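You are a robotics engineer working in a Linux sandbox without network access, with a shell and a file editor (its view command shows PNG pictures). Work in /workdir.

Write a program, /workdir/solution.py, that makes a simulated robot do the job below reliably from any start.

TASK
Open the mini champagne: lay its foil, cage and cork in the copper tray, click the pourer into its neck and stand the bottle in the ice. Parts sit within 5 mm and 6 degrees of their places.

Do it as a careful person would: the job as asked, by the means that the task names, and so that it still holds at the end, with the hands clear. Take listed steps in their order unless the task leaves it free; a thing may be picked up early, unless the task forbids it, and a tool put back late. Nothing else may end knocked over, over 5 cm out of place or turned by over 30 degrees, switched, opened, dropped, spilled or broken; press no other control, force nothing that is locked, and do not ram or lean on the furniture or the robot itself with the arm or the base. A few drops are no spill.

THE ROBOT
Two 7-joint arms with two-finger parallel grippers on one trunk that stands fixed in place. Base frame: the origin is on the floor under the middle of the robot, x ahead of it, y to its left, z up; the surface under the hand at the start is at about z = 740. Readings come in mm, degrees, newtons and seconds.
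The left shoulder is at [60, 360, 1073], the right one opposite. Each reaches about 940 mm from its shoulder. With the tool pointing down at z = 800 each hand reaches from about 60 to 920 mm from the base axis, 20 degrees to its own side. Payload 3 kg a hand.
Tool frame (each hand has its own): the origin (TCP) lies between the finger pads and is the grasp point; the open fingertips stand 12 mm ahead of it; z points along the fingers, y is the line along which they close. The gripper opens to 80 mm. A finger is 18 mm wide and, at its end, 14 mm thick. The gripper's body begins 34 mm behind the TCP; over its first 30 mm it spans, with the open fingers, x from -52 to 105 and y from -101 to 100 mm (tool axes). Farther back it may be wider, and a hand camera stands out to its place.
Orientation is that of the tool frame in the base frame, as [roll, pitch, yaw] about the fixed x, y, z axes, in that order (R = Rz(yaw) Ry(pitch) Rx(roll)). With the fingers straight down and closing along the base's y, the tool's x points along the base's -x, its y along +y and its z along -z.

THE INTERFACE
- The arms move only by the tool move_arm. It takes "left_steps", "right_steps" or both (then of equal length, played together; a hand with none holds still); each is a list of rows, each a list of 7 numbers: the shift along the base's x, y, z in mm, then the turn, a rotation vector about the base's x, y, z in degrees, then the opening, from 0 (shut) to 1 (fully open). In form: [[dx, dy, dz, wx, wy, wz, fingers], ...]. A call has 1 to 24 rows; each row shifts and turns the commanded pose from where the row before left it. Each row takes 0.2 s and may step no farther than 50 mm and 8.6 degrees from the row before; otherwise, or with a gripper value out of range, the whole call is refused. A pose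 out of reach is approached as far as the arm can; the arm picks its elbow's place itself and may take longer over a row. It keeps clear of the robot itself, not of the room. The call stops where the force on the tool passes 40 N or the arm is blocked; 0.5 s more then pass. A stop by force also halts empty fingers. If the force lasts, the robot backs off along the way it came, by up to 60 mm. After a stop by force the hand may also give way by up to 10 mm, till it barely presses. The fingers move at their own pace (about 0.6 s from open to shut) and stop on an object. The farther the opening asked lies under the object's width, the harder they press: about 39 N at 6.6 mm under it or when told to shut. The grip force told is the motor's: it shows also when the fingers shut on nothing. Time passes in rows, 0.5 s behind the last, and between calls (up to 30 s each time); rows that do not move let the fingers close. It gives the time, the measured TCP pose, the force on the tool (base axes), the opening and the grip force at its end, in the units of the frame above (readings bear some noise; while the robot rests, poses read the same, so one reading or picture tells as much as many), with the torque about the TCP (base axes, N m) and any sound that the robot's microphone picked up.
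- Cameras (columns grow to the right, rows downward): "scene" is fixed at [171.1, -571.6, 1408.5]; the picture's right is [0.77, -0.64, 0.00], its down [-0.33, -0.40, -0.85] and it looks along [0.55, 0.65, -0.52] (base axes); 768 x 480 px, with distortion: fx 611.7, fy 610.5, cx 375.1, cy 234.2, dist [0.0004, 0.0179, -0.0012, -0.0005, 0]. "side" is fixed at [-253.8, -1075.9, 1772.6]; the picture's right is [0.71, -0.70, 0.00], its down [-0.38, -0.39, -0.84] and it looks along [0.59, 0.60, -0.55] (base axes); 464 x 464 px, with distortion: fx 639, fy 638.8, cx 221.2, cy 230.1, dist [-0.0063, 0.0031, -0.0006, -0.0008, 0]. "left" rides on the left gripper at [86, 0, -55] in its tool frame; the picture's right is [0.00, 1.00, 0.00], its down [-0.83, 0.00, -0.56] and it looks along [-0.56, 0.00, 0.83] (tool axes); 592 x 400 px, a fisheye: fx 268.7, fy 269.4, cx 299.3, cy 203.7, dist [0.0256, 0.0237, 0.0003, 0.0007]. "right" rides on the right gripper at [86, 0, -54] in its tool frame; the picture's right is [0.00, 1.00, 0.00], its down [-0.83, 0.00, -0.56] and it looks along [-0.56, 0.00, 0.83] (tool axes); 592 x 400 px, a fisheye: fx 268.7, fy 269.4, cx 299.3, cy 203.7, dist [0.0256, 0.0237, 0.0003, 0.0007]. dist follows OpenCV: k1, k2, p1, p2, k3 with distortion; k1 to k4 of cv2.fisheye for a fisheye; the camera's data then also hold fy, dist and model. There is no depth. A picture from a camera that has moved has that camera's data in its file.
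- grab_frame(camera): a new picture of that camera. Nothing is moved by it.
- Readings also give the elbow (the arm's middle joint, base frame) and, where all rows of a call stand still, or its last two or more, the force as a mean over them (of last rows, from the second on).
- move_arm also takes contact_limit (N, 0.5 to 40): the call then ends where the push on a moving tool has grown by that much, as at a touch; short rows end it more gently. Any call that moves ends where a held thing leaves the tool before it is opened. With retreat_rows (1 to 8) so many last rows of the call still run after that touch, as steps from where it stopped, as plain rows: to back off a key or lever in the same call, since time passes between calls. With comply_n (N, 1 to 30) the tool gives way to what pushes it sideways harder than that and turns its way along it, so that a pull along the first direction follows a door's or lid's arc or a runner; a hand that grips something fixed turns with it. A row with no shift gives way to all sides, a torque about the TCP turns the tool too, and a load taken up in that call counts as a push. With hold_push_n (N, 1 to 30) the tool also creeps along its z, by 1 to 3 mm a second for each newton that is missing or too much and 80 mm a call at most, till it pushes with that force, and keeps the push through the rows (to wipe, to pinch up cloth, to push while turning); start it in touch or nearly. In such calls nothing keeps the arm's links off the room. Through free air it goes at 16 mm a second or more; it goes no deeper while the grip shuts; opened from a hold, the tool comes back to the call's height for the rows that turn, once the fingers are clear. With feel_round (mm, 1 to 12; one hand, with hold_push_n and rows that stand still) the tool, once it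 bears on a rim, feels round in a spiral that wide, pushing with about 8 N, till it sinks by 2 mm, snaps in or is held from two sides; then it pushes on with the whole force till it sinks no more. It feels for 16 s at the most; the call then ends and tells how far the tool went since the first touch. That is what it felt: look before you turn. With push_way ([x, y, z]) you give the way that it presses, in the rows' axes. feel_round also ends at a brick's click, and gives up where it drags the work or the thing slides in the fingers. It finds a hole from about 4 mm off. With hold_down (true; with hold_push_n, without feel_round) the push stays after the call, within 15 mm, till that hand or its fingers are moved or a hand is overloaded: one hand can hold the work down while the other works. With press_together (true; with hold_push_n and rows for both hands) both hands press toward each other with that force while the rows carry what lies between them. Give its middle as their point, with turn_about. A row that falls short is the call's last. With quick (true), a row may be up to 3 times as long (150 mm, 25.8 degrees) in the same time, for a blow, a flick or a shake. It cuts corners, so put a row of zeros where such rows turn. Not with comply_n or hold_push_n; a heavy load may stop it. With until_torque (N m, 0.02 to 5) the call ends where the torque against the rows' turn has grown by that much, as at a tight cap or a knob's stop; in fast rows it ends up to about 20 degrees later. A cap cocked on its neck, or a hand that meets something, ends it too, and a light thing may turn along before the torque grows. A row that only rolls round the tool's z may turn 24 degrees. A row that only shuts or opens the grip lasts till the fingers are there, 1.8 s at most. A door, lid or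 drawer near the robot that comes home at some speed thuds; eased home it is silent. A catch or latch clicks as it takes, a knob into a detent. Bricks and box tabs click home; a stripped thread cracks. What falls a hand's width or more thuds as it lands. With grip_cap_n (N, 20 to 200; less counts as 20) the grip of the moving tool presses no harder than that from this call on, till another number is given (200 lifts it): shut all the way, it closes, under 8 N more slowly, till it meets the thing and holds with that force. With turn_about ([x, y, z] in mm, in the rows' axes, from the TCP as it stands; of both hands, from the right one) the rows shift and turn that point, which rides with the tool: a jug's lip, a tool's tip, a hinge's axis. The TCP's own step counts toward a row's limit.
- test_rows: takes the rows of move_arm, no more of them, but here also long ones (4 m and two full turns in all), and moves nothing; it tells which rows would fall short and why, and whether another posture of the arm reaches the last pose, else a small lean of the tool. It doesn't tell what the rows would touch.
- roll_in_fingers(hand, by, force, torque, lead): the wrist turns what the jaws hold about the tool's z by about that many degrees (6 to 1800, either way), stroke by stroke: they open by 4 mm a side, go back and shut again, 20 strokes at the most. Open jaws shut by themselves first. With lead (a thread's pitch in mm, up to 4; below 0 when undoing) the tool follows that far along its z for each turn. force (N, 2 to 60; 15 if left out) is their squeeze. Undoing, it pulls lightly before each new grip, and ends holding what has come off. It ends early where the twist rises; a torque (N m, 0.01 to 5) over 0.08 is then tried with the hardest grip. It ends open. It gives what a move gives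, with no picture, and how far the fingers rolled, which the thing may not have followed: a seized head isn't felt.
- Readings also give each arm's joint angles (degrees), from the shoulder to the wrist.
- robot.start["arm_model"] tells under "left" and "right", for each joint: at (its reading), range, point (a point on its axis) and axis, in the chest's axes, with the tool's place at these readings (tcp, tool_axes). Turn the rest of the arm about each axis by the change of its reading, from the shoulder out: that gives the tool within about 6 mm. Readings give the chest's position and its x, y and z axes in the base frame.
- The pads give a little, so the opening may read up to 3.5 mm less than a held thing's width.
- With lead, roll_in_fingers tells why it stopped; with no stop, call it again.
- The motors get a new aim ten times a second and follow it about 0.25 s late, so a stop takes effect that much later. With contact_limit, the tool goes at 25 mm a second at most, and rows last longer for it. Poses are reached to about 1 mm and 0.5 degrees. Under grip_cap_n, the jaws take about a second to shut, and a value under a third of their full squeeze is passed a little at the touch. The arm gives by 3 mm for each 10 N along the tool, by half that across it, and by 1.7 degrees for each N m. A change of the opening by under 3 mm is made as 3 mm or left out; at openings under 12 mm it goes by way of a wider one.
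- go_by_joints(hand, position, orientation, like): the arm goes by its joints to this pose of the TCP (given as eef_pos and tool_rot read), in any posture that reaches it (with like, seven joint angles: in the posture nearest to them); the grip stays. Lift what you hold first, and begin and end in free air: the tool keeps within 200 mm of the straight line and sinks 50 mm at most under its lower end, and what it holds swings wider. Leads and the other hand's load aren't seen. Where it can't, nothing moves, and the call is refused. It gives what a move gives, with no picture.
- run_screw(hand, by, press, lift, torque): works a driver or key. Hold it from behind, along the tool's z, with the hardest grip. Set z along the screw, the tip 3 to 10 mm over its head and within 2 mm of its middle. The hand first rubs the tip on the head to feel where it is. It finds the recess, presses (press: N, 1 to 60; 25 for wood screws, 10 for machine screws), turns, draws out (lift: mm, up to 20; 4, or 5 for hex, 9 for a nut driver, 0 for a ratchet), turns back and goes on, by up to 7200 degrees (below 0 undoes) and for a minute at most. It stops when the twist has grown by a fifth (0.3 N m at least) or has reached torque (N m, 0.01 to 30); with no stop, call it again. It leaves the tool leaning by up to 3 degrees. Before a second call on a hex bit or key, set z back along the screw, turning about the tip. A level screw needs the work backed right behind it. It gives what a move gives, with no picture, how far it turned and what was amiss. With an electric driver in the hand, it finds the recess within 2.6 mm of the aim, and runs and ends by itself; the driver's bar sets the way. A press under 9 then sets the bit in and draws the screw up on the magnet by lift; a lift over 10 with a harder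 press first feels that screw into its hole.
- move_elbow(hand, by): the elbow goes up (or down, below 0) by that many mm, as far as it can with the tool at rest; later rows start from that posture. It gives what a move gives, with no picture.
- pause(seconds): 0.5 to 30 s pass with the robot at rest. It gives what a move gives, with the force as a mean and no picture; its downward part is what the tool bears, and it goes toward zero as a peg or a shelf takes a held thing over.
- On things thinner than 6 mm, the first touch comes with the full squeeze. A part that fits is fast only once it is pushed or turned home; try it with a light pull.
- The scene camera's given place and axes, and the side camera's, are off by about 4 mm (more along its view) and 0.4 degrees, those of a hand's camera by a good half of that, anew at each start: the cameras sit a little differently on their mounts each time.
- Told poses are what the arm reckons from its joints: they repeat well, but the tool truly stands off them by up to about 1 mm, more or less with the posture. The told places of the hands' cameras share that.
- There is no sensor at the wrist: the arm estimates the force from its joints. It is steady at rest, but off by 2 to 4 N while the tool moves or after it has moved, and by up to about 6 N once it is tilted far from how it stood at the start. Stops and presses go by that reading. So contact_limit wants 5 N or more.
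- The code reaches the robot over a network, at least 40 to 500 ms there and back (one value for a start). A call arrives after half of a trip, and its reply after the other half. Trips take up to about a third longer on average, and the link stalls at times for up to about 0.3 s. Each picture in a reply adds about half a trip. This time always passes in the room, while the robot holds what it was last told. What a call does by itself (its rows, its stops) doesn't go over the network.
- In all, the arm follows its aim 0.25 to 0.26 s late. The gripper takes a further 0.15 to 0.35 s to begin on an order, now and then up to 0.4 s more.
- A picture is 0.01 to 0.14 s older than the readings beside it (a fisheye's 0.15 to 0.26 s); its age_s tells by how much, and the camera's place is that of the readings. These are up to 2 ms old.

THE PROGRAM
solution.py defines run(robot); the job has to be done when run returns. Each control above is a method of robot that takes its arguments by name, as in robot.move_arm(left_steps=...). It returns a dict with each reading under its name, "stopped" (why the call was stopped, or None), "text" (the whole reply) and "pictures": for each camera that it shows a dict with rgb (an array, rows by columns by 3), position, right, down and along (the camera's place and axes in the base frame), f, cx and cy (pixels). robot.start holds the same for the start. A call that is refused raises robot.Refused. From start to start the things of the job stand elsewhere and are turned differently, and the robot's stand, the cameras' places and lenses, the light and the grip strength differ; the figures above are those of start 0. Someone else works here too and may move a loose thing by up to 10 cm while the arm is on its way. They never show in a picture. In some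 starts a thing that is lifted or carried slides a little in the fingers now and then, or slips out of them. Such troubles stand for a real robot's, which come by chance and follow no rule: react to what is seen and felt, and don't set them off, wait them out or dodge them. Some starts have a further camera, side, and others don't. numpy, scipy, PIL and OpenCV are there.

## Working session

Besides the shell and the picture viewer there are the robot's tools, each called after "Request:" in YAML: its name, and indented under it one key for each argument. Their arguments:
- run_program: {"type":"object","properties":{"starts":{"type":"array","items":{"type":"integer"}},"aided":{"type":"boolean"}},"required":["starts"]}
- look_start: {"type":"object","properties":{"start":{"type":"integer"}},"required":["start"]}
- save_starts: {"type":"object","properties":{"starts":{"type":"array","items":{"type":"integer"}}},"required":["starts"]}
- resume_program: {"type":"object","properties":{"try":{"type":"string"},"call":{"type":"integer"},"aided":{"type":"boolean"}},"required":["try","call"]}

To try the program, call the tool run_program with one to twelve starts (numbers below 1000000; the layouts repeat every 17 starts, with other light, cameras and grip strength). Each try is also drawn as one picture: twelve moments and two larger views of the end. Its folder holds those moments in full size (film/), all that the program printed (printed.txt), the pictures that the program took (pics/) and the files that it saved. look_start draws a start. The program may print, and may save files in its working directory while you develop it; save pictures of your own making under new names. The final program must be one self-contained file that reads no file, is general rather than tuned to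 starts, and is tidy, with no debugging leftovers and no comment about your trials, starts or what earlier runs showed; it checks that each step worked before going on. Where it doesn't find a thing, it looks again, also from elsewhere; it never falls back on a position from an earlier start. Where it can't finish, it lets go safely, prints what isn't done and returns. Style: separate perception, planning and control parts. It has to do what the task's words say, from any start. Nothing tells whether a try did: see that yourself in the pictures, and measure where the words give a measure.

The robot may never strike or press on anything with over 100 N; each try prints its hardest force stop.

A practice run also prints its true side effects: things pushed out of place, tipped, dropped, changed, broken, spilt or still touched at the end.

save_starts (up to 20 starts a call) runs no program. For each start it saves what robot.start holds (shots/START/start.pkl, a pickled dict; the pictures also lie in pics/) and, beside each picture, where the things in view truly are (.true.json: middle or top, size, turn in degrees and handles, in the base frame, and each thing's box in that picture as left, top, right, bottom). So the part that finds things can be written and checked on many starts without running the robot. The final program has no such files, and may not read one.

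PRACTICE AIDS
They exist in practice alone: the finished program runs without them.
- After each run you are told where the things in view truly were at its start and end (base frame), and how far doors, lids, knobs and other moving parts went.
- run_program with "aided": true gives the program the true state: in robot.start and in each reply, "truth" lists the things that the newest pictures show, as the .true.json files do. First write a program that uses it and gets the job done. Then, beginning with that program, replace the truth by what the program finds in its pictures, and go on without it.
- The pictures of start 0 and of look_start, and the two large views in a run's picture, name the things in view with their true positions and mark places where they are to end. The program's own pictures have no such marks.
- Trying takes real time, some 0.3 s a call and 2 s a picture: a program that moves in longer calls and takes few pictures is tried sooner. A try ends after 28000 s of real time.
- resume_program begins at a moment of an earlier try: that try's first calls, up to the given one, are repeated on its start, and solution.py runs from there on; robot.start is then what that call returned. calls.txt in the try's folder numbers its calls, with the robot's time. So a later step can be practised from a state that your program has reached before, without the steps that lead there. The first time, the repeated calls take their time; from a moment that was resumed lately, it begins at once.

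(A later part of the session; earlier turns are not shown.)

```bash
cd /workdir; cat src/e_control.py; cat dev/tail.py; cat lg.sh
```

```text
# ======================================================================================
# Control
# ======================================================================================

MOST_ROWS = 24
STILL = np.zeros(6)
TOUCH = 7.0     # the force that tells of a touch, safely above the noise of a moving arm


class Setback(Exception):
    """A step has not had its effect, but may be tried again."""


def shift_row(shift):
    return np.append(shift, np.zeros(3))


def roll_pitch_yaw(axes):
    yaw = bearing(axes[:, 0])
    rest = about(UP, -yaw) @ axes
    return np.degrees([np.arctan2(-rest[1, 2], rest[1, 1]), np.arctan2(-rest[2, 0], rest[0, 0])]).tolist() + [float(yaw)]


class Rig:
    """The link to the robot, with its latest readings and the sounds that it has picked up."""

    def __init__(self, robot):
        self.robot, self.reading, self.sounds = robot, robot.start, ''

    def call(self, control, **arguments):
        """Runs a control and returns why it was stopped, if it was."""
        try:
            self.reading = getattr(self.robot, control)(**arguments)
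        except self.robot.Refused as refusal:
            raise Setback(f'{control} was refused: {refusal}') from refusal
        self.sounds += ' '.join(line for line in self.reading['text'].splitlines() if line.startswith('heard'))
        return self.reading['stopped']

    def picture(self, camera):
        self.call('pause', seconds=0.5)     # pictures are older than the poses told with them
        return self.robot.grab_frame(camera=camera)['pictures'][camera]


class Hand:
    """Drives one arm with its gripper and camera."""

    def __init__(self, rig, side):
        self.rig, self.side = rig, side
        self.arm = Arm(rig.robot.start, side)
        self.opening = self.width   # as asked of the fingers
        self.load = None
        self.mount_error = Pose()

    def read(self, name):
        return np.array(self.rig.reading[f'{self.side}_{name}'], float)

    @property
    def tool(self):
        return Pose(self.read('eef_pos'), Rotation.from_euler('xyz', self.read('tool_rot'), degrees=True).as_matrix())

    @property
    def joints(self):
        return self.read('joint angles')

    @property
    def width(self):
        return float(self.read('width'))

    @property
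    def holding(self):
        return self.read('grip_force') > 1 and self.width > 8

    def solids(self):
        return self.arm.solids(self.joints, self.width)

    def calibrate(self):
        self.open(FULL_OPENING)
        picture = self.rig.picture(self.side)
        self.mount_error = calibrate_camera(picture, self.tool)

    def look(self):
        picture = self.rig.picture(self.side)
        return View(picture, self.mount_error, hand_solids(self.tool, self.width))

    def play(self, steps, **options):
        rows = [[*map(float, step), min(self.opening / FULL_OPENING, 1.0)] for step in steps]
        return self.rig.call('move_arm', **{f'{self.side}_steps': rows}, **options)

    def set_fingers(self, opening, **options):
        """Asks for an opening, and waits till the fingers are there or have come to rest on something."""
        self.opening, before = opening, np.inf
        for _ in range(4):
            self.play([STILL], **options)
            if min(abs(self.width - opening), abs(self.width - before)) < 0.7:
                break
            before = self.width

    def grip_lightly(self, width):
        """Seeks the opening at which the fingers just hold. They make no small steps, so each try starts from wider."""
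        opening = width - 0.6
        for _ in range(10):
            self.set_fingers(opening + 8)
            self.set_fingers(opening)
            force = self.read('grip_force')
            if 2 < force < 7.5:
                break
            opening += 0.3 if force > 2 else -0.4

    def open(self, width):
        self.load = None
        if abs(width - self.opening) > 1:
            self.set_fingers(width)

    def follow(self, path, **options):
        """Runs along a path, and returns why it was stopped, if it was."""
        while path:
            path = sweep(self.tool, path[0]) + path[1:]
            poses, path = join([self.tool] + path[:MOST_ROWS]), path[MOST_ROWS:]
            if len(poses) > 1 and (stopped := self.play(np.hstack(poses[:-1].step_to(poses[1:])), **options)):
                return stopped
            if not self.tool.near(poses[-1], 12, 4):
                return 'the pose is out of reach'

    def move(self, path):
        if stopped := self.follow(path):
            self.arm.shunned.append(self.joints)
            raise Setback(f'the {self.side} arm was stopped: {stopped}')

    def move_to(self, goal, step=ROW_SHIFT):
        self.move(sweep(self.tool, goal, shift=step))

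    def settle(self, goal):
        """Moves to a pose in free air as closely as the arm can."""
        for _ in range(2):
            if not self.tool.near(goal, 1, 0.7):
                self.move_to(goal, 15)

    def feel_to(self, goal, step=5.0, force=TOUCH):
        """Moves slowly towards a pose, and tells whether a touch ended the move."""
        return bool(self.follow(sweep(self.tool, goal, shift=step), contact_limit=force))

    def swing(self, posture):
        tool = self.arm.forward(posture)[0]
        self.arm.shunned.append(posture)    # unless the arm gets there
        if stopped := self.rig.call('go_by_joints', hand=self.side, position=tool.at.tolist(),
                                    orientation=roll_pitch_yaw(tool.axes), like=posture.tolist()):
            raise Setback(f'the {self.side} arm was stopped: {stopped}')
        self.arm.shunned.pop()

    def leave(self, grip):
        """Opens, and backs off from what the fingers held."""
        self.open(grip.opening)
        raised = self.tool.shifted(grip.slide_off * UP)
        self.move(sweep(self.tool, raised, shift=6) + sweep(raised, backed(self.tool, grip.standoff), shift=12))

    def loosen(self):
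        """Pulls straight up in short steps, and tells whether what the fingers hold came off its seat."""
        pops = self.rig.sounds.count('pop')
        for step in range(8):
            if self.play([shift_row(1.5 * UP)] * 2) or not self.holding:
                break
            if self.rig.sounds.count('pop') > pops or (step > 1 and self.read('force')[2] > -TOUCH):
                return True
        return False

    def lift(self, goal):
        """Pulls straight up to a pose, slowly at first, and tells whether the load came along."""
        for _ in range(3):      # a light grip may be told as lost while it still holds
            slow = self.tool.shifted(UP * min(goal.at[2] - self.tool.at[2], 30))
            stopped = self.follow(sweep(self.tool, slow, shift=3) + sweep(slow, goal, shift=10))
            free = self.holding and self.read('force')[2] > -15
            if not (stopped and free):
                return free
        return False

    def lower(self, release):
        """Lowers the load till it bears on something, and tells how far above the release that is."""
        if self.tool.at[2] < release.at[2] + SLIDE + 3 or not self.feel_to(release.shifted((SLIDE + 2) * UP)):
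            before = np.inf
            while self.tool.at[2] < before - 1.5:    # an early touch counts once it repeats
                before = self.tool.at[2]
                if not self.feel_to(release.shifted(-1.2 * UP), 1.2, 5) or self.tool.at[2] < release.at[2] + 3:
                    break
        return self.tool.at[2] - release.at[2]

    def set_down(self, release):
        if (early := self.lower(release)) > SLIDE:
            raise Setback(f'the {self.load.shape.name} met something on its way down')
        return early

    def press_home(self):
        """Pushes down, harder each time, and tells whether a click was heard."""
        self.rig.sounds = ''
        for force in (14, 21, 26, 30):
            self.play([STILL] * 10, hold_push_n=force, push_way=[0, 0, -1])
            if 'snap' in self.rig.sounds:
                break
        self.ease()
        return 'snap' in self.rig.sounds

    def feel_round(self):
        """Feels for a hole under the load, which bears on its rim, and tells whether the load sank in."""
        height = self.tool.at[2]
        self.play([STILL] * 10, hold_push_n=8, push_way=[0, 0, -1], feel_round=6)
        self.ease()
        return self.tool.at[2] < height - 6

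    def ease(self):
        """Raises the arm's aim until the tool no longer presses down."""
        for _ in range(8):
            push = self.read('force')[2]
            if push < 3:
                break
            self.play([shift_row(UP * min(0.4 * push, 4)), STILL, STILL])


# ---- dev tail (not part of the final program)
import time as _t, pickle as _pk, traceback as _tb
np.set_printoptions(precision=1, suppress=True, linewidth=200)
_NAMES = {'chiller tray': 'tray', 'mini champagne bottle': 'bottle', 'gold foil': 'foil', 'wire cage': 'cage', 'small cork': 'cork', 'copper pourer': 'pourer', 'bottle leaflet': 'leaflet'}
_S = dict(n=0, pics=0, truth={}, job=None, t0=_t.process_time(), log=open('log.txt', 'w'), snaps=[])
def _log(*a):
    print(*a, file=_S['log'], flush=True)
def _desc(t):
    h = bearing(t.axes[:, 1]) - 90
    return f"{t.at} h{wrap(h):.0f} t{np.degrees(np.arctan2(t.z @ towards(h), -t.z[2])):.0f} l{np.degrees(np.arcsin(t.axes[2, 1])):.0f}"
def _truth(r):
    for t in r.get('truth') or []:
        _S['truth'][_NAMES.get(t['name'], t['name'])] = t
_S['last'] = {}
def _watch(r):
    job = _S['job']
    for t in r.get('truth') or []:
        if t['name'] not in _NAMES: continue
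        n = _NAMES[t['name']]; c = np.array(t['centre'], float)
        if n in ('foil', 'cage', 'cork') and any(p.name == n for p in job.scene.bases): continue
        hands = [h for h in (job.left, job.right) if h.load and h.load.shape.name == n and h.holding]
        if not hands and n == 'pourer' and job.right.load and job.right.load.shape.name == 'bottle': hands = [job.right]
        if hands: key = (hands[0].side, id(hands[0].load)); v = hands[0].tool.local(c)
        else: key = None; v = c
        old = _S['last'].get(n)
        if old and old[0] == key and np.linalg.norm(v - old[1]) < 2: continue
        if old and old[0] == key: _log(f"    !! {n} {'SLID in ' + key[0] if key else 'MOVED'} by {v - old[1]} now {c} yaw {t.get('yaw')} tilt {t.get('tilt')}")
        _S['last'][n] = key, v
_call = Rig.call
def _c(self, control, **a):
    _S['n'] += 1
    try: r = _call(self, control, **a)
    except Setback as e: _log('  REFUSED', control, e); raise
    _watch(self.reading)
    if control != 'pause':
        side = a.get('hand') or ('left' if 'left_steps' in a else 'right'); R = self.reading; h = getattr(_S['job'], side)
        opts = {k: v for k, v in a.items() if k not in ('left_steps', 'right_steps', 'hand', 'position', 'orientation', 'like', 'push_way')}
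        _log(f"  #{_S['n']} {R['time']:.0f}s {side[0]} {'J' if 'hand' in a else len(a[side + '_steps'])} {opts or ''} {_desc(h.tool)} F{h.read('force')} w{h.width}/{h.read('grip_force'):.0f} q{h.joints.round().astype(int)}",
             f"dq{np.abs(h.joints - a['like']).max():.0f}" if 'like' in a else '', r or '', *[l for l in R['text'].splitlines() if l.startswith('heard')])
    return r
Rig.call = _c
def _p(self, camera):
    self.call('pause', seconds=0.5); _S['n'] += 1; _S['pics'] += 1
    r = self.robot.grab_frame(camera=camera); _S['truth'] = {}; _truth(r); job = _S['job']; h = getattr(job, camera); sc = job.scene
    _log(f"  #{_S['n']} picture {_S['pics']} {camera}")
    def P(p): return (np.array(p.at), np.array(p.axes))
    _S['snaps'].append(dict(n=_S['n'], side=camera, reading={k: v for k, v in self.reading.items() if k != 'pictures'}, mount=P(h.mount_error), truth=dict(_S['truth']),
        poses={k.name: P(v) for k, v in sc.poses.items()}, bases={k.name: v.name for k, v in sc.bases.items()}, bare=sc.bare.astype(np.int8),
        load=h.load and (h.load.shape.name, P(h.load.held)), picture={k: v for k, v in r['pictures'][camera].items()}))
    return r['pictures'][camera]
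Rig.picture = _p
def _err(thing, pose):
    t = _S['truth'].get('pourer' if thing is STAND else thing.name)
    if not t or thing is LEAFLET: return ''
    mid = pose.at if thing in (TRAY, STAND) else pose.at + pose.z * {'bottle': 190}.get(thing.name, getattr(thing, 'length', 0)) / 2
    return f"ERR {mid - t['centre']} yaw {wrap(pose.yaw - t['yaw']):.1f} tilt {angle_between(pose.z, UP):.1f}/{t.get('tilt')}"
def _wrap(cls, name, show):
    f = getattr(cls, name)
    def g(self, *a, **k):
        t = _t.process_time()
        try: r = f(self, *a, **k)
        except (NoWay, Setback) as e: _log(f'    {name} raised {e!r} ({_t.process_time() - t:.1f}s)'); raise
        _log(f'    {name}', show(self, r, *a), f'({_t.process_time() - t:.1f}s)'); return r
    setattr(cls, name, g)
def _seen(s, r, thing, *a): return f"{thing.name} {r} " + (f"{s.poses[thing].at} y{s.poses[thing].yaw:.1f} z{s.poses[thing].z} {_err(thing, s.poses[thing])}" if r else '')
_wrap(Scene, 'confirm', _seen); _wrap(Scene, 'find', _seen)
_wrap(Scene, 'label_is_clear', lambda s, r: r)
_wrap(Hand, 'lower', lambda s, r, *a: f'{r:.1f}')
_wrap(Scene, 'misplacement', lambda s, r, thing: f'{thing.name} {r:.1f} views {len(s.sightings.get(thing, []))}')
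_wrap(Job, 'approach', lambda s, r, hand, thing, plan: f"{thing.name} cost {r.cost:.1f} pick {_desc(r.pick)} anchor {r.goal and r.goal.anchor and r.goal.anchor.name}")
_wrap(Job, 'carry', lambda s, r, *a: _desc(r))
_wrap(Planner, 'journey', lambda s, r, *a: [len(l) if isinstance(l, list) else 'J' for l in r])
_wrap(Planner, 'delivery', lambda s, r, *a: len(r[1]))
_init = Job.__init__
def _i(self, robot): _S['job'] = self; _init(self, robot); _truth(robot.start)
Job.__init__ = _i
_run = run
def run(robot):
    try: _run(robot)
    except Exception: _log(_tb.format_exc()); print(_tb.format_exc()[-900:])
    _pk.dump(dict(snaps=_S['snaps'], start={k: v for k, v in robot.start.items() if k != 'pictures'}), open('snaps.pkl', 'wb'))
    print(f"calls {_S['n']} pictures {_S['pics']} cpu {_t.process_time() - _S['t0']:.0f}s time {_S['job'].rig.reading['time']:.0f}s")
import resource as _rs
_run2 = run
def run(robot):
    _run2(robot); print('rss', _rs.getrusage(_rs.RUSAGE_SELF).ru_maxrss // 1024)
_ct = cage_twist
def cage_twist(pose, view):
    r = _ct(pose, view); t = _S['truth'].get('cage'); _log(f"    twist {r} " + (f"err {wrap(pose.yaw + r - t['yaw']):.1f}" if t else '')); return r
_run3 = run
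def run(robot):
    _run3(robot)
    if not robot.start.get('truth'): return
    T = {}
    for s in _S['snaps']: T.update(s['truth'])
    for t in robot.grab_frame(camera='scene').get('truth') or []: T[_NAMES.get(t['name'], t['name'])] = t
    tray = Pose(T['tray']['centre'], about(UP, T['tray']['yaw']))
    out = [f"{p.name} {level_distance(tray.local(np.array(T[p.name]['centre'], float)), IN_TRAY[p].at):.1f}/z{T[p.name]['centre'][2]:.0f}/t{T[p.name].get('tilt')}" for p in (*PARTS, BOTTLE) if p.name in T]
    line = 'SCORE ' + ' '.join(out) + ' yaws ' + ' '.join(f"{wrap(T[n]['yaw'] - T['tray']['yaw']):.0f}" for n in ('cage', 'bottle') if n in T) + f" pourer z{T['pourer']['centre'][2]:.0f}"
    print(line); _log(line)
_gu = Job.give_up
def _g(self): _log(_tb.format_exc()); _gu(self)
Job.give_up = _g
#!/bin/bash
# lg.sh RUN [from_line] : condensed log without plain moves
f=$(ls -d /workdir/runs/$1* | head -1)/log.txt
tail -n +${2:-1} $f | grep -v "picture\|journey \[\|delivery [0-9]" | grep -v "^  #.*\] *$" | grep -v "^  #.*dq[0-9] *$" | sed 's/ z\[[^]]*\]//; s/array//g; s/; the commanded pose.*one//; s/ q\[[^]]*\]//; s/(.\..s)$//; s/the force on the tool changed by as much as was asked/touch/; s/  */ /g' | cut -c1-170
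```

```bash
cd /workdir; sed -n 1,380p src/d_plan.py
```

```text
# ======================================================================================
# Planning
# ======================================================================================

LEAST_GAP = 2.5         # between the hand and anything that it is not to touch
ROOMY_GAP = 14.0        # more room than this gains nothing
SWING_GAP = 30.0        # while the arm swings by its joints
BERTHS = 113.0, 78.0    # the robot keeps the centres of a wrist and a flange this far from the balls that cover the other arm
FAR = 35.0              # distances are not worked out beyond this
SLIDE = 20.0            # a load may slide down in the fingers by this much, and then touches early
HOVER = SLIDE + 5       # so it is carried at least this high
ROW_SHIFT, ROW_TURN = 35.0, 7.0
TRAY_SHIFT, TRAY_TURN = 42.0, 23.0      # by which the tray may be slid; it then still counts as in its place
SPINS = Pose(axes=about(UP, HEADINGS))

# No camera watches the room beside the robot, so the arms stay out of it. There is least room on
# the left, where the elbow is therefore carried inside its shoulder.
SIDES = [box((160, 375, 1360), (1500, 1500, 2500)), box((140, 425, 900), (400, 1500, 1360)),
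         box((-900, 525, 0), (1500, 1500, 2500)), box((-900, -1500, 0), (1500, -780, 2500))]
ELBOW_SWING = {'left': 0.4, 'right': 0.0}     # sine of its angle off the vertical


class NoWay(Exception):
    """No motion was found that is in reach and clear of everything."""


class Arm:
    """Kinematics of one arm, for stacks of joint angles."""

    def __init__(self, start, side):
        model = start['arm_model'][side]
        chest = Pose(start['chest position'], np.array(start['chest axes']).T)
        self.side = side
        self.zero = np.array(model['at'])
        self.low, self.high = np.array(model['range']).T
        self.points = chest.place(np.array(model['point']))
        self.axes = unit(np.array(model['axis']) @ chest.axes.T)
        self.tool = chest @ Pose(model['tcp'], Rotation.from_matrix(np.array(model['tool_axes']).T).as_matrix())
        self.shoulder = self.points[0]
        self.column = drum(122, TABLE, self.shoulder[2] + 70).moved(Pose(self.shoulder * (1, 1, 0)))
        self.inward = -np.sign(self.shoulder[1])
        self.cross = np.cross(np.eye(3), self.axes[:, None])
        self.swing = ELBOW_SWING[side]
        self.shunned = []   # postures at which the arm was stopped, or to which it would not go

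    def forward(self, joints):
        """The tool's pose, and a point and the axis of each joint."""
        angle = np.radians(joints - self.zero)[..., None, None]
        spins = np.eye(3) + np.sin(angle) * self.cross + (1 - np.cos(angle)) * (self.cross @ self.cross)
        shifts = self.points - (spins @ self.points[..., None])[..., 0]
        rot, at = np.eye(3), np.zeros(3)
        points, axes = [], []
        for i in range(7):
            at, rot = at + (rot @ shifts[..., i, :, None])[..., 0], rot @ spins[..., i, :, :]
            points.append(at + rot @ self.points[i])
            axes.append(rot @ self.axes[i])
        return Pose(at, rot) @ self.tool, np.stack(points, -2), np.stack(axes, -2)

    def approach(self, joints, goal, rounds, swing=None):
        """Joint angles that put the tool at `goal`, and by how far they miss it."""
        for _ in range(rounds):
            tool, points, axes = self.forward(joints)
            miss = np.concatenate([goal.at - tool.at, 3.5 * turn_of(goal.axes @ np.swapaxes(tool.axes, -1, -2))], -1)
            slopes = np.concatenate([np.cross(axes, tool.at[..., None, :] - points), 200 * axes], -1)
            inverse = slopes @ np.linalg.inv(np.swapaxes(slopes, -1, -2) @ slopes + 30 * np.eye(6))
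            step = (inverse @ miss[..., None])[..., 0]
            if swing is not None:
                elbow, wrist = points[..., 3, :] - self.shoulder, unit(points[..., 5, :] - self.shoulder)
                inward = self.inward * unit(np.cross(UP, wrist))
                pull = np.sum(np.cross(axes, elbow[..., None, :]) * inward[..., None, :], -1) * (np.arange(7) < 3)
                pull = pull - (inverse @ (np.swapaxes(slopes, -1, -2) @ pull[..., None]))[..., 0]
                lack = swing * np.linalg.norm(np.cross(elbow, wrist), axis=-1) - np.sum(elbow * inward, -1)
                step = step + pull * (lack / (np.sum(pull * pull, -1) + 5000))[..., None]
            step = np.degrees(step)
            joints = joints + step * 20 / np.maximum(np.abs(step).max(-1, keepdims=True), 20)
            joints = np.clip(joints, self.low, self.high)
        return joints, np.linalg.norm(miss, axis=-1)

    def near(self, joints, goal):
        """The posture for a goal that is nearest to the given one, with the elbow in its usual place."""
        return self.approach(self.approach(joints, goal, 22, self.swing)[0], goal, 4)[0]

    def solve(self, goals):
        """A natural posture for each goal, and its strain (infinite if out of reach)."""
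        joints = np.tile([70 * self.swing, 35, -70 * self.swing, 100, 0, 60, 0], (len(goals), 1))
        now = self.forward(joints[0])[0]
        swing = wrap(bearing(goals.at - 200 * goals.z - self.shoulder) - bearing(now.at - self.shoulder))
        joints[:, 0] += swing * self.axes[0, 2]
        now, _, axes = self.forward(joints)
        middle = (self.low[6] + self.high[6]) / 2
        roll = np.sum(turn_of(goals.axes @ np.swapaxes(now.axes, -1, -2)) * axes[:, 6], -1)
        joints[:, 6] = middle + 0.8 * wrap(roll - middle)
        joints, miss = self.approach(self.near(joints, goals), goals, 1)
        return joints, np.where(miss < 1, self.strain(joints), np.inf)

    def track(self, joints, path):
        """The postures that rows along `path` lead to, and the worst strain among them."""
        postures, worst = [], 0.0
        for goal in path:
            reached, miss = self.approach(joints, goal, 4)
            worst = max(worst, self.strain(reached))
            if miss > 1.5 or np.abs(reached - joints).max() > 25 or worst == np.inf:
                return None, np.inf
            postures.append(joints := reached)
        return np.array(postures), worst

    def strain(self, joints):
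        """Zero for an easy posture; grows near the joints' ends, at full stretch and near shunned postures."""
        low, high = self.low.copy(), self.high.copy()
        low[3], high[5] = 28.0, 150.0
        room = np.minimum(joints - low, high - joints)
        doubt = sum(2 * ramp(np.abs(joints - posture).max(-1), 30, 5) for posture in self.shunned)
        return np.where(room.min(-1) < 7, np.inf, np.sum(np.maximum(1 - room / 28, 0) ** 2, -1) + doubt)

    def links(self, joints):
        """Balls that cover the arm from the elbow to the wrist: centres and radii."""
        tool, points, axes = self.forward(joints)
        elbow, wrist, along, across = points[..., 3, :], points[..., 5, :], axes[..., 4, :], axes[..., 5, :]
        back = along * np.sign(np.sum(along * (elbow - wrist), -1, keepdims=True))
        balls = [(elbow + 58 * axes[..., 3, :], 60), (elbow - 58 * axes[..., 3, :], 60),
                 (points[..., 2, :] * 0.8 + self.shoulder * 0.2, 65), (wrist + 300 * back, 65), (wrist + 215 * back, 62),
                 (wrist + 150 * back - 70 * across, 45), (wrist + 80 * back - 80 * across, 45),
                 (wrist - 70 * across, 60), (wrist, 58), (tool.at - 215 * tool.z, 52)]
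        return np.stack([centre for centre, _ in balls], -2), np.array([radius for _, radius in balls], float)

    def solids(self, joints, width):
        foot = [ball(self.shoulder - drop * UP, self.column.corner) for drop in (0, 80, 160, 240)]
        return hand_solids(self.forward(joints)[0], width) + [ball(*pair) for pair in zip(*self.links(joints))] + foot


def clearance(solids, tools, skin, floor=TABLE - 1.5):
    """The least distance from the solids and the table to points that ride with each of the tool poses."""
    points = tools.place(skin)
    low, high = points.min(1), points.max(1)
    least = np.minimum(low[:, 2] - floor, FAR)
    for solid in solids:
        bottom, top = solid.bounds()
        near = (np.maximum(low - top, bottom - high).max(1) < least) & (least > 0)
        if near.any():
            least[near] = np.minimum(least[near], solid.distance(points[near]).min(1))
    return least


BODY_SKIN = np.concatenate([solid.skin(9 if solid.bounds()[1][2] > -60 else 15) for solid in HAND_BODY])
BODY_SKIN = BODY_SKIN[np.min([solid.distance(BODY_SKIN) for solid in HAND_BODY], axis=0) > -0.5]
FINGER_ROOM = 5.0       # fingers need less room than the rest: they work next to things


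@cache
def finger_skin(width):
    return np.concatenate([solid.skin(9) for solid in fingers(width)])


def hand_gap(solids, tools, width):
    """How much room the hand has at each of these poses."""
    if len(tools) > 200:
        return np.concatenate([hand_gap(solids, tools[i:i + 200], width) for i in range(0, len(tools), 200)])
    finger_gap = clearance(solids, tools, finger_skin(width))
    return np.minimum(clearance(solids, tools, BODY_SKIN), finger_gap + FINGER_ROOM * (finger_gap >= LEAST_GAP))


def crowding(gap):
    return np.where(gap < LEAST_GAP, np.inf, 2 * np.maximum(1 - gap / ROOMY_GAP, 0) ** 2)


def sweep(a, b, long_way=False, shift=ROW_SHIFT, angle=ROW_TURN):
    """Poses from a to b that turn about the vertical and tilt about the closing line."""
    spin = wrap(bearing(b.axes[:, 1]) - bearing(a.axes[:, 1]))
    spin -= 360 * np.sign(spin) * long_way
    rest = turn_of((about(UP, spin) @ a.axes).T @ b.axes)
    rows = max(np.linalg.norm(b.at - a.at) / shift, (abs(spin) + np.linalg.norm(rest)) / angle)
    if rows < 1e-4:
        return []
    share = np.linspace(0, 1, int(np.ceil(rows)) + 1)[1:]
    return list(Pose(a.at + np.outer(share, b.at - a.at), about(UP, share * spin) @ a.axes @ turn(np.outer(share, rest))))


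def at_least(pose, height):
    return pose.shifted(UP * max(height - pose.at[2], 0))


def backed(tool, by):
    return tool.shifted(-by * tool.z)


@dataclass(frozen=True)
class Grip:
    """How a thing is taken and carried."""
    spots: tuple        # height on its axis and offset of the TCP towards the hand, the best first
    opening: float
    squeezes: tuple     # the next is used when the fingers have slid off
    lift: float         # how far it is raised before it is carried off
    standoff: float = 50.0
    tilts: tuple = tuple(np.arange(-180, 180, 7.5))
    spin_costs: tuple = (0.0,) * len(HEADINGS)      # for each of SPINS about the thing's axis
    light: bool = False     # the thing is squeezed only to loosen it, and is then carried in a light grip
    slide_off: float = 0.0  # how far the open fingers rise before they back off, lest a pad that clings drag the thing along

    def width(self, shape, height):
        """How far apart the fingers are when they hold the thing at this height."""
        return 2 * shape.radius_at(height + np.linspace(-7, 7, 8)).max()

    @cache
    def holds(self, shape):
        """The poses that the thing may have in the tool's frame, and the cost of each."""
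        poses, costs = [], []
        for rank, (height, offset) in enumerate(self.spots):
            for tilt in self.tilts:
                grasp = Pose((-offset * np.sign(tilt), 0, height), hand_frame(0, tilt))[None]
                pads = grasp.place(finger_skin(self.width(shape, height)))[0]
                fits = np.min(level_distance(pads, 0) - np.interp(pads[:, 2], shape.heights, shape.radii, 0, 0)) > -1
                gap = clearance(shape.solids, grasp, BODY_SKIN, -np.inf)[0]
                if fits and gap > LEAST_GAP and (20 < abs(tilt) < 160 or not offset):
                    poses.append(grasp.inverse())
                    costs.append(0.1 * rank + crowding(2 * gap) / 4)
        return join(poses), np.array(costs)


class EndGrip(Grip):
    """A grip on the two ends of a thing that lies too close to another to be taken by its sides."""

    def width(self, shape, height):
        return shape.length

    def holds(self, shape):
        grasps = join([Pose((-offset, 0, height), about(EX, self.tilts) @ hand_frame(0, 90)) for height, offset in self.spots])
        return grasps.inverse(), 0.1 * np.repeat(np.arange(len(self.spots)), len(self.tilts))


def fits_between(width, reading):
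    """Whether fingers with this reading may be holding something of this width."""
    return -4.5 < reading - width < 2.5


GENTLE, FIRM = (20, 26, 32, 200), (200,)
OFF_THE_WIRES = tuple(np.interp(np.abs(HEADINGS % 90 - 45), (5, 15, 25, 35), (8, 3, 0.2, 0)))     # a wire digs into a pad and sticks
GRIPS = {FOIL: Grip(((33, 0), (28, 0)), 54, GENTLE, 64, light=True),
         CAGE: Grip(((29, 0), (29, 4)), 47, FIRM, 56, spin_costs=OFF_THE_WIRES),
         CORK: Grip(((32, 0), (32, 4), (28, 0), (2, 0), (2, 9), (-3, 0)), 42, FIRM, 42),
         POURER: Grip(((38, 0), (28, 3)), 43, FIRM, 46),
         BOTTLE: Grip(((166, 0),), 54, FIRM, HOVER, standoff=70)}
END_GRIPS = {thing: EndGrip(((thing.length / 2, 9), (thing.length / 2, 12)), thing.length + 12, GENTLE, 45,
                            tilts=(-90, 90), light=thing is FOIL) for thing in SMALL}
BODY_GRIP = Grip(((83, 1),), FULL_OPENING, FIRM, HOVER, standoff=75, tilts=(-90,), slide_off=35)
WALL_GRIP = Grip(((80, 46),), 52, FIRM, 0, standoff=110, tilts=(-30, -15, 0, 15, 30))     # across the bucket's wall and the ice


@dataclass
class Load:
    """A thing in the hand."""
    shape: Round
    held: Pose      # in the tool's frame
    grip: Grip
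    base: Round = None      # what it was taken off

    @property
    def height(self):
        """Where on its axis it is held."""
        return self.held.inverse().at[2]

    def gap(self, solids, tools):
        heights = np.linspace(0, self.shape.length, 3 + int(self.shape.length // 12))
        rings = np.concatenate([RING[::5] * self.shape.radius_at(h) + UP * h for h in heights])
        sunk = join([tools, tools.shifted(-SLIDE / 2 * UP)])
        return clearance(solids, sunk, self.held.place(rings), floor=TABLE - ROOMY_GAP)

    def solids(self, tool):
        return [solid.moved(tool @ self.held) for solid in self.shape.solids]

    def slid(self, width):
        """The load as it must have slid along its axis for the fingers to be this far apart."""
        heights = self.height, *np.arange(self.shape.length)
        fitting = [height for height in heights if fits_between(self.grip.width(self.shape, height), width)]
        slide = min((self.height - height for height in fitting), key=abs, default=0)
        return replace(self, held=self.held @ Pose(UP * slide))


@dataclass(eq=False)
class Goal:
    """The poses at which a thing may be put, in the frame of the thing `anchor` (or of the robot)."""
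    places: Pose
    costs: np.ndarray   # for each place, and for each of SPINS by which the thing is turned off it
    rise: float         # from how far above it the thing is lowered
    anchor: object = None
    leans: tuple = ()   # ways in which it may be let go leaning: angles across and along the closing line


@dataclass
class Transfer:
    """How a thing is taken for the way to a goal."""
    load: Load
    goal: Goal
    pick: Pose
    posture: np.ndarray     # of the arm as it waits and looks before the pick
    cost: float


def travel(first, last):
    """The cost of going from one posture to another; a wrist that has to flip over makes it dear."""
    return np.sum(((last - first) / (300, 300, 300, 300, 150, 300, 280)) ** 2, -1)


def leant(tools, shape, places, lean):
    """Tool poses that tip a standing thing over the edge of its lower end."""
    along = unit(tools.axes[..., 1] * (1, 1, 0))
    way = unit(lean[0] * np.cross(along, UP) + lean[1] * along)
    end = 0 if places.flat().z[0, 2] > 0 else -1
    pivot = places.at + places.z * shape.heights[end] + shape.radii[end] * way
    return Pose(pivot, turn(np.cross(UP, way) * np.hypot(*lean))) @ tools.shifted(-pivot)


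class Planner:
    """Finds motions for one arm among the given solids."""

    def __init__(self, arm, solids, frames=None):
        self.arm, self.solids, self.frames = arm, solids + [arm.column], frames or {}

    def places(self, goal):
        return self.frames.get(goal.anchor, Pose()) @ goal.places

    def arm_gap(self, postures):
        centres, radii = self.arm.links(postures)
        gaps = [centres[..., 2] - TABLE] + [solid.distance(centres) for solid in self.solids]
        berths = [(solid.distance(centres[..., -2:, :]) - BERTHS).min(-1) for solid in self.solids if solid.pad]
        return np.min([(np.min(gaps, axis=0) - radii).min(-1), *berths], axis=0)

    def outreach(self, postures):
        """How deep the arm reaches into the room at the robot's sides."""
        centres, radii = self.arm.links(postures)
        return np.max([radii - side.distance(centres) for side in SIDES], axis=(0, -1))

    def rate(self, tools, width):
        """The cost of each tool pose, and a posture for it."""
        cost, postures = np.full(len(tools), np.inf), np.zeros((len(tools), 7))
        free = np.linalg.norm(backed(tools, 207).at - self.arm.shoulder, axis=1) < 820
        if free.any():
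            cost[free] = crowding(hand_gap(self.solids, tools[free], width))
        free = np.isfinite(cost)
        if free.any():
            postures[free], strain = self.arm.solve(tools[free])
            cost[free] += strain + crowding(self.arm_gap(postures[free]) / 2)
            cost[free] += crowding(LEAST_GAP - self.outreach(postures[free]) / 4)
        return cost, postures

    def follow(self, joints, path, width, load=None, spare=0.0):
        """The cost of a path from this posture, and the posture at its end."""
        if not path:
            return 0.0, joints
        postures, cost = self.arm.track(joints, path)
        if postures is None:
            return np.inf, None
        tools = join(path)
        gap = min(hand_gap(self.solids, tools, width).min(), self.arm_gap(postures).min() / 2)
        if load:
            gap = min(gap, load.gap(self.solids, tools).min())
        if self.outreach(postures).max() > max(self.outreach(joints), 0):
            return np.inf, None
        return cost + crowding(gap - spare), postures[-1]

    def route(self, joints, start, goal, width, load=None):
        """The lowest good way through the air: its cost, its poses and the posture at its end."""
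        best = np.inf, None, None
        spin = wrap(bearing(goal.axes[:, 1]) - bearing(start.axes[:, 1]))
        low, high = sorted((start.at[2], goal.at[2]))
        for long_way in (False, True)[:1 + (abs(spin) > 50)]:
            for height in (low, (low + high) / 2, high, high + 40, high + 100, high + 170):
                a, b = at_least(start, height), at_least(goal, height)
                path = sweep(start, a) + sweep(a, b, long_way) + sweep(b, goal)
                cost, posture = self.follow(joints, path, width, load, spare=1.5)
                cost += (height - low) / 400 + long_way * 0.3
                if cost < best[0]:
                    best = cost, path, posture
                if best[0] < (height - low) / 400 + 0.5:
                    return best
        return best

    def swing_clear(self, joints, goal, width):
        """Whether the arm can go straight by its joints from one posture to the other."""
        if self.arm.strain(goal) >= 2:
            return False
```

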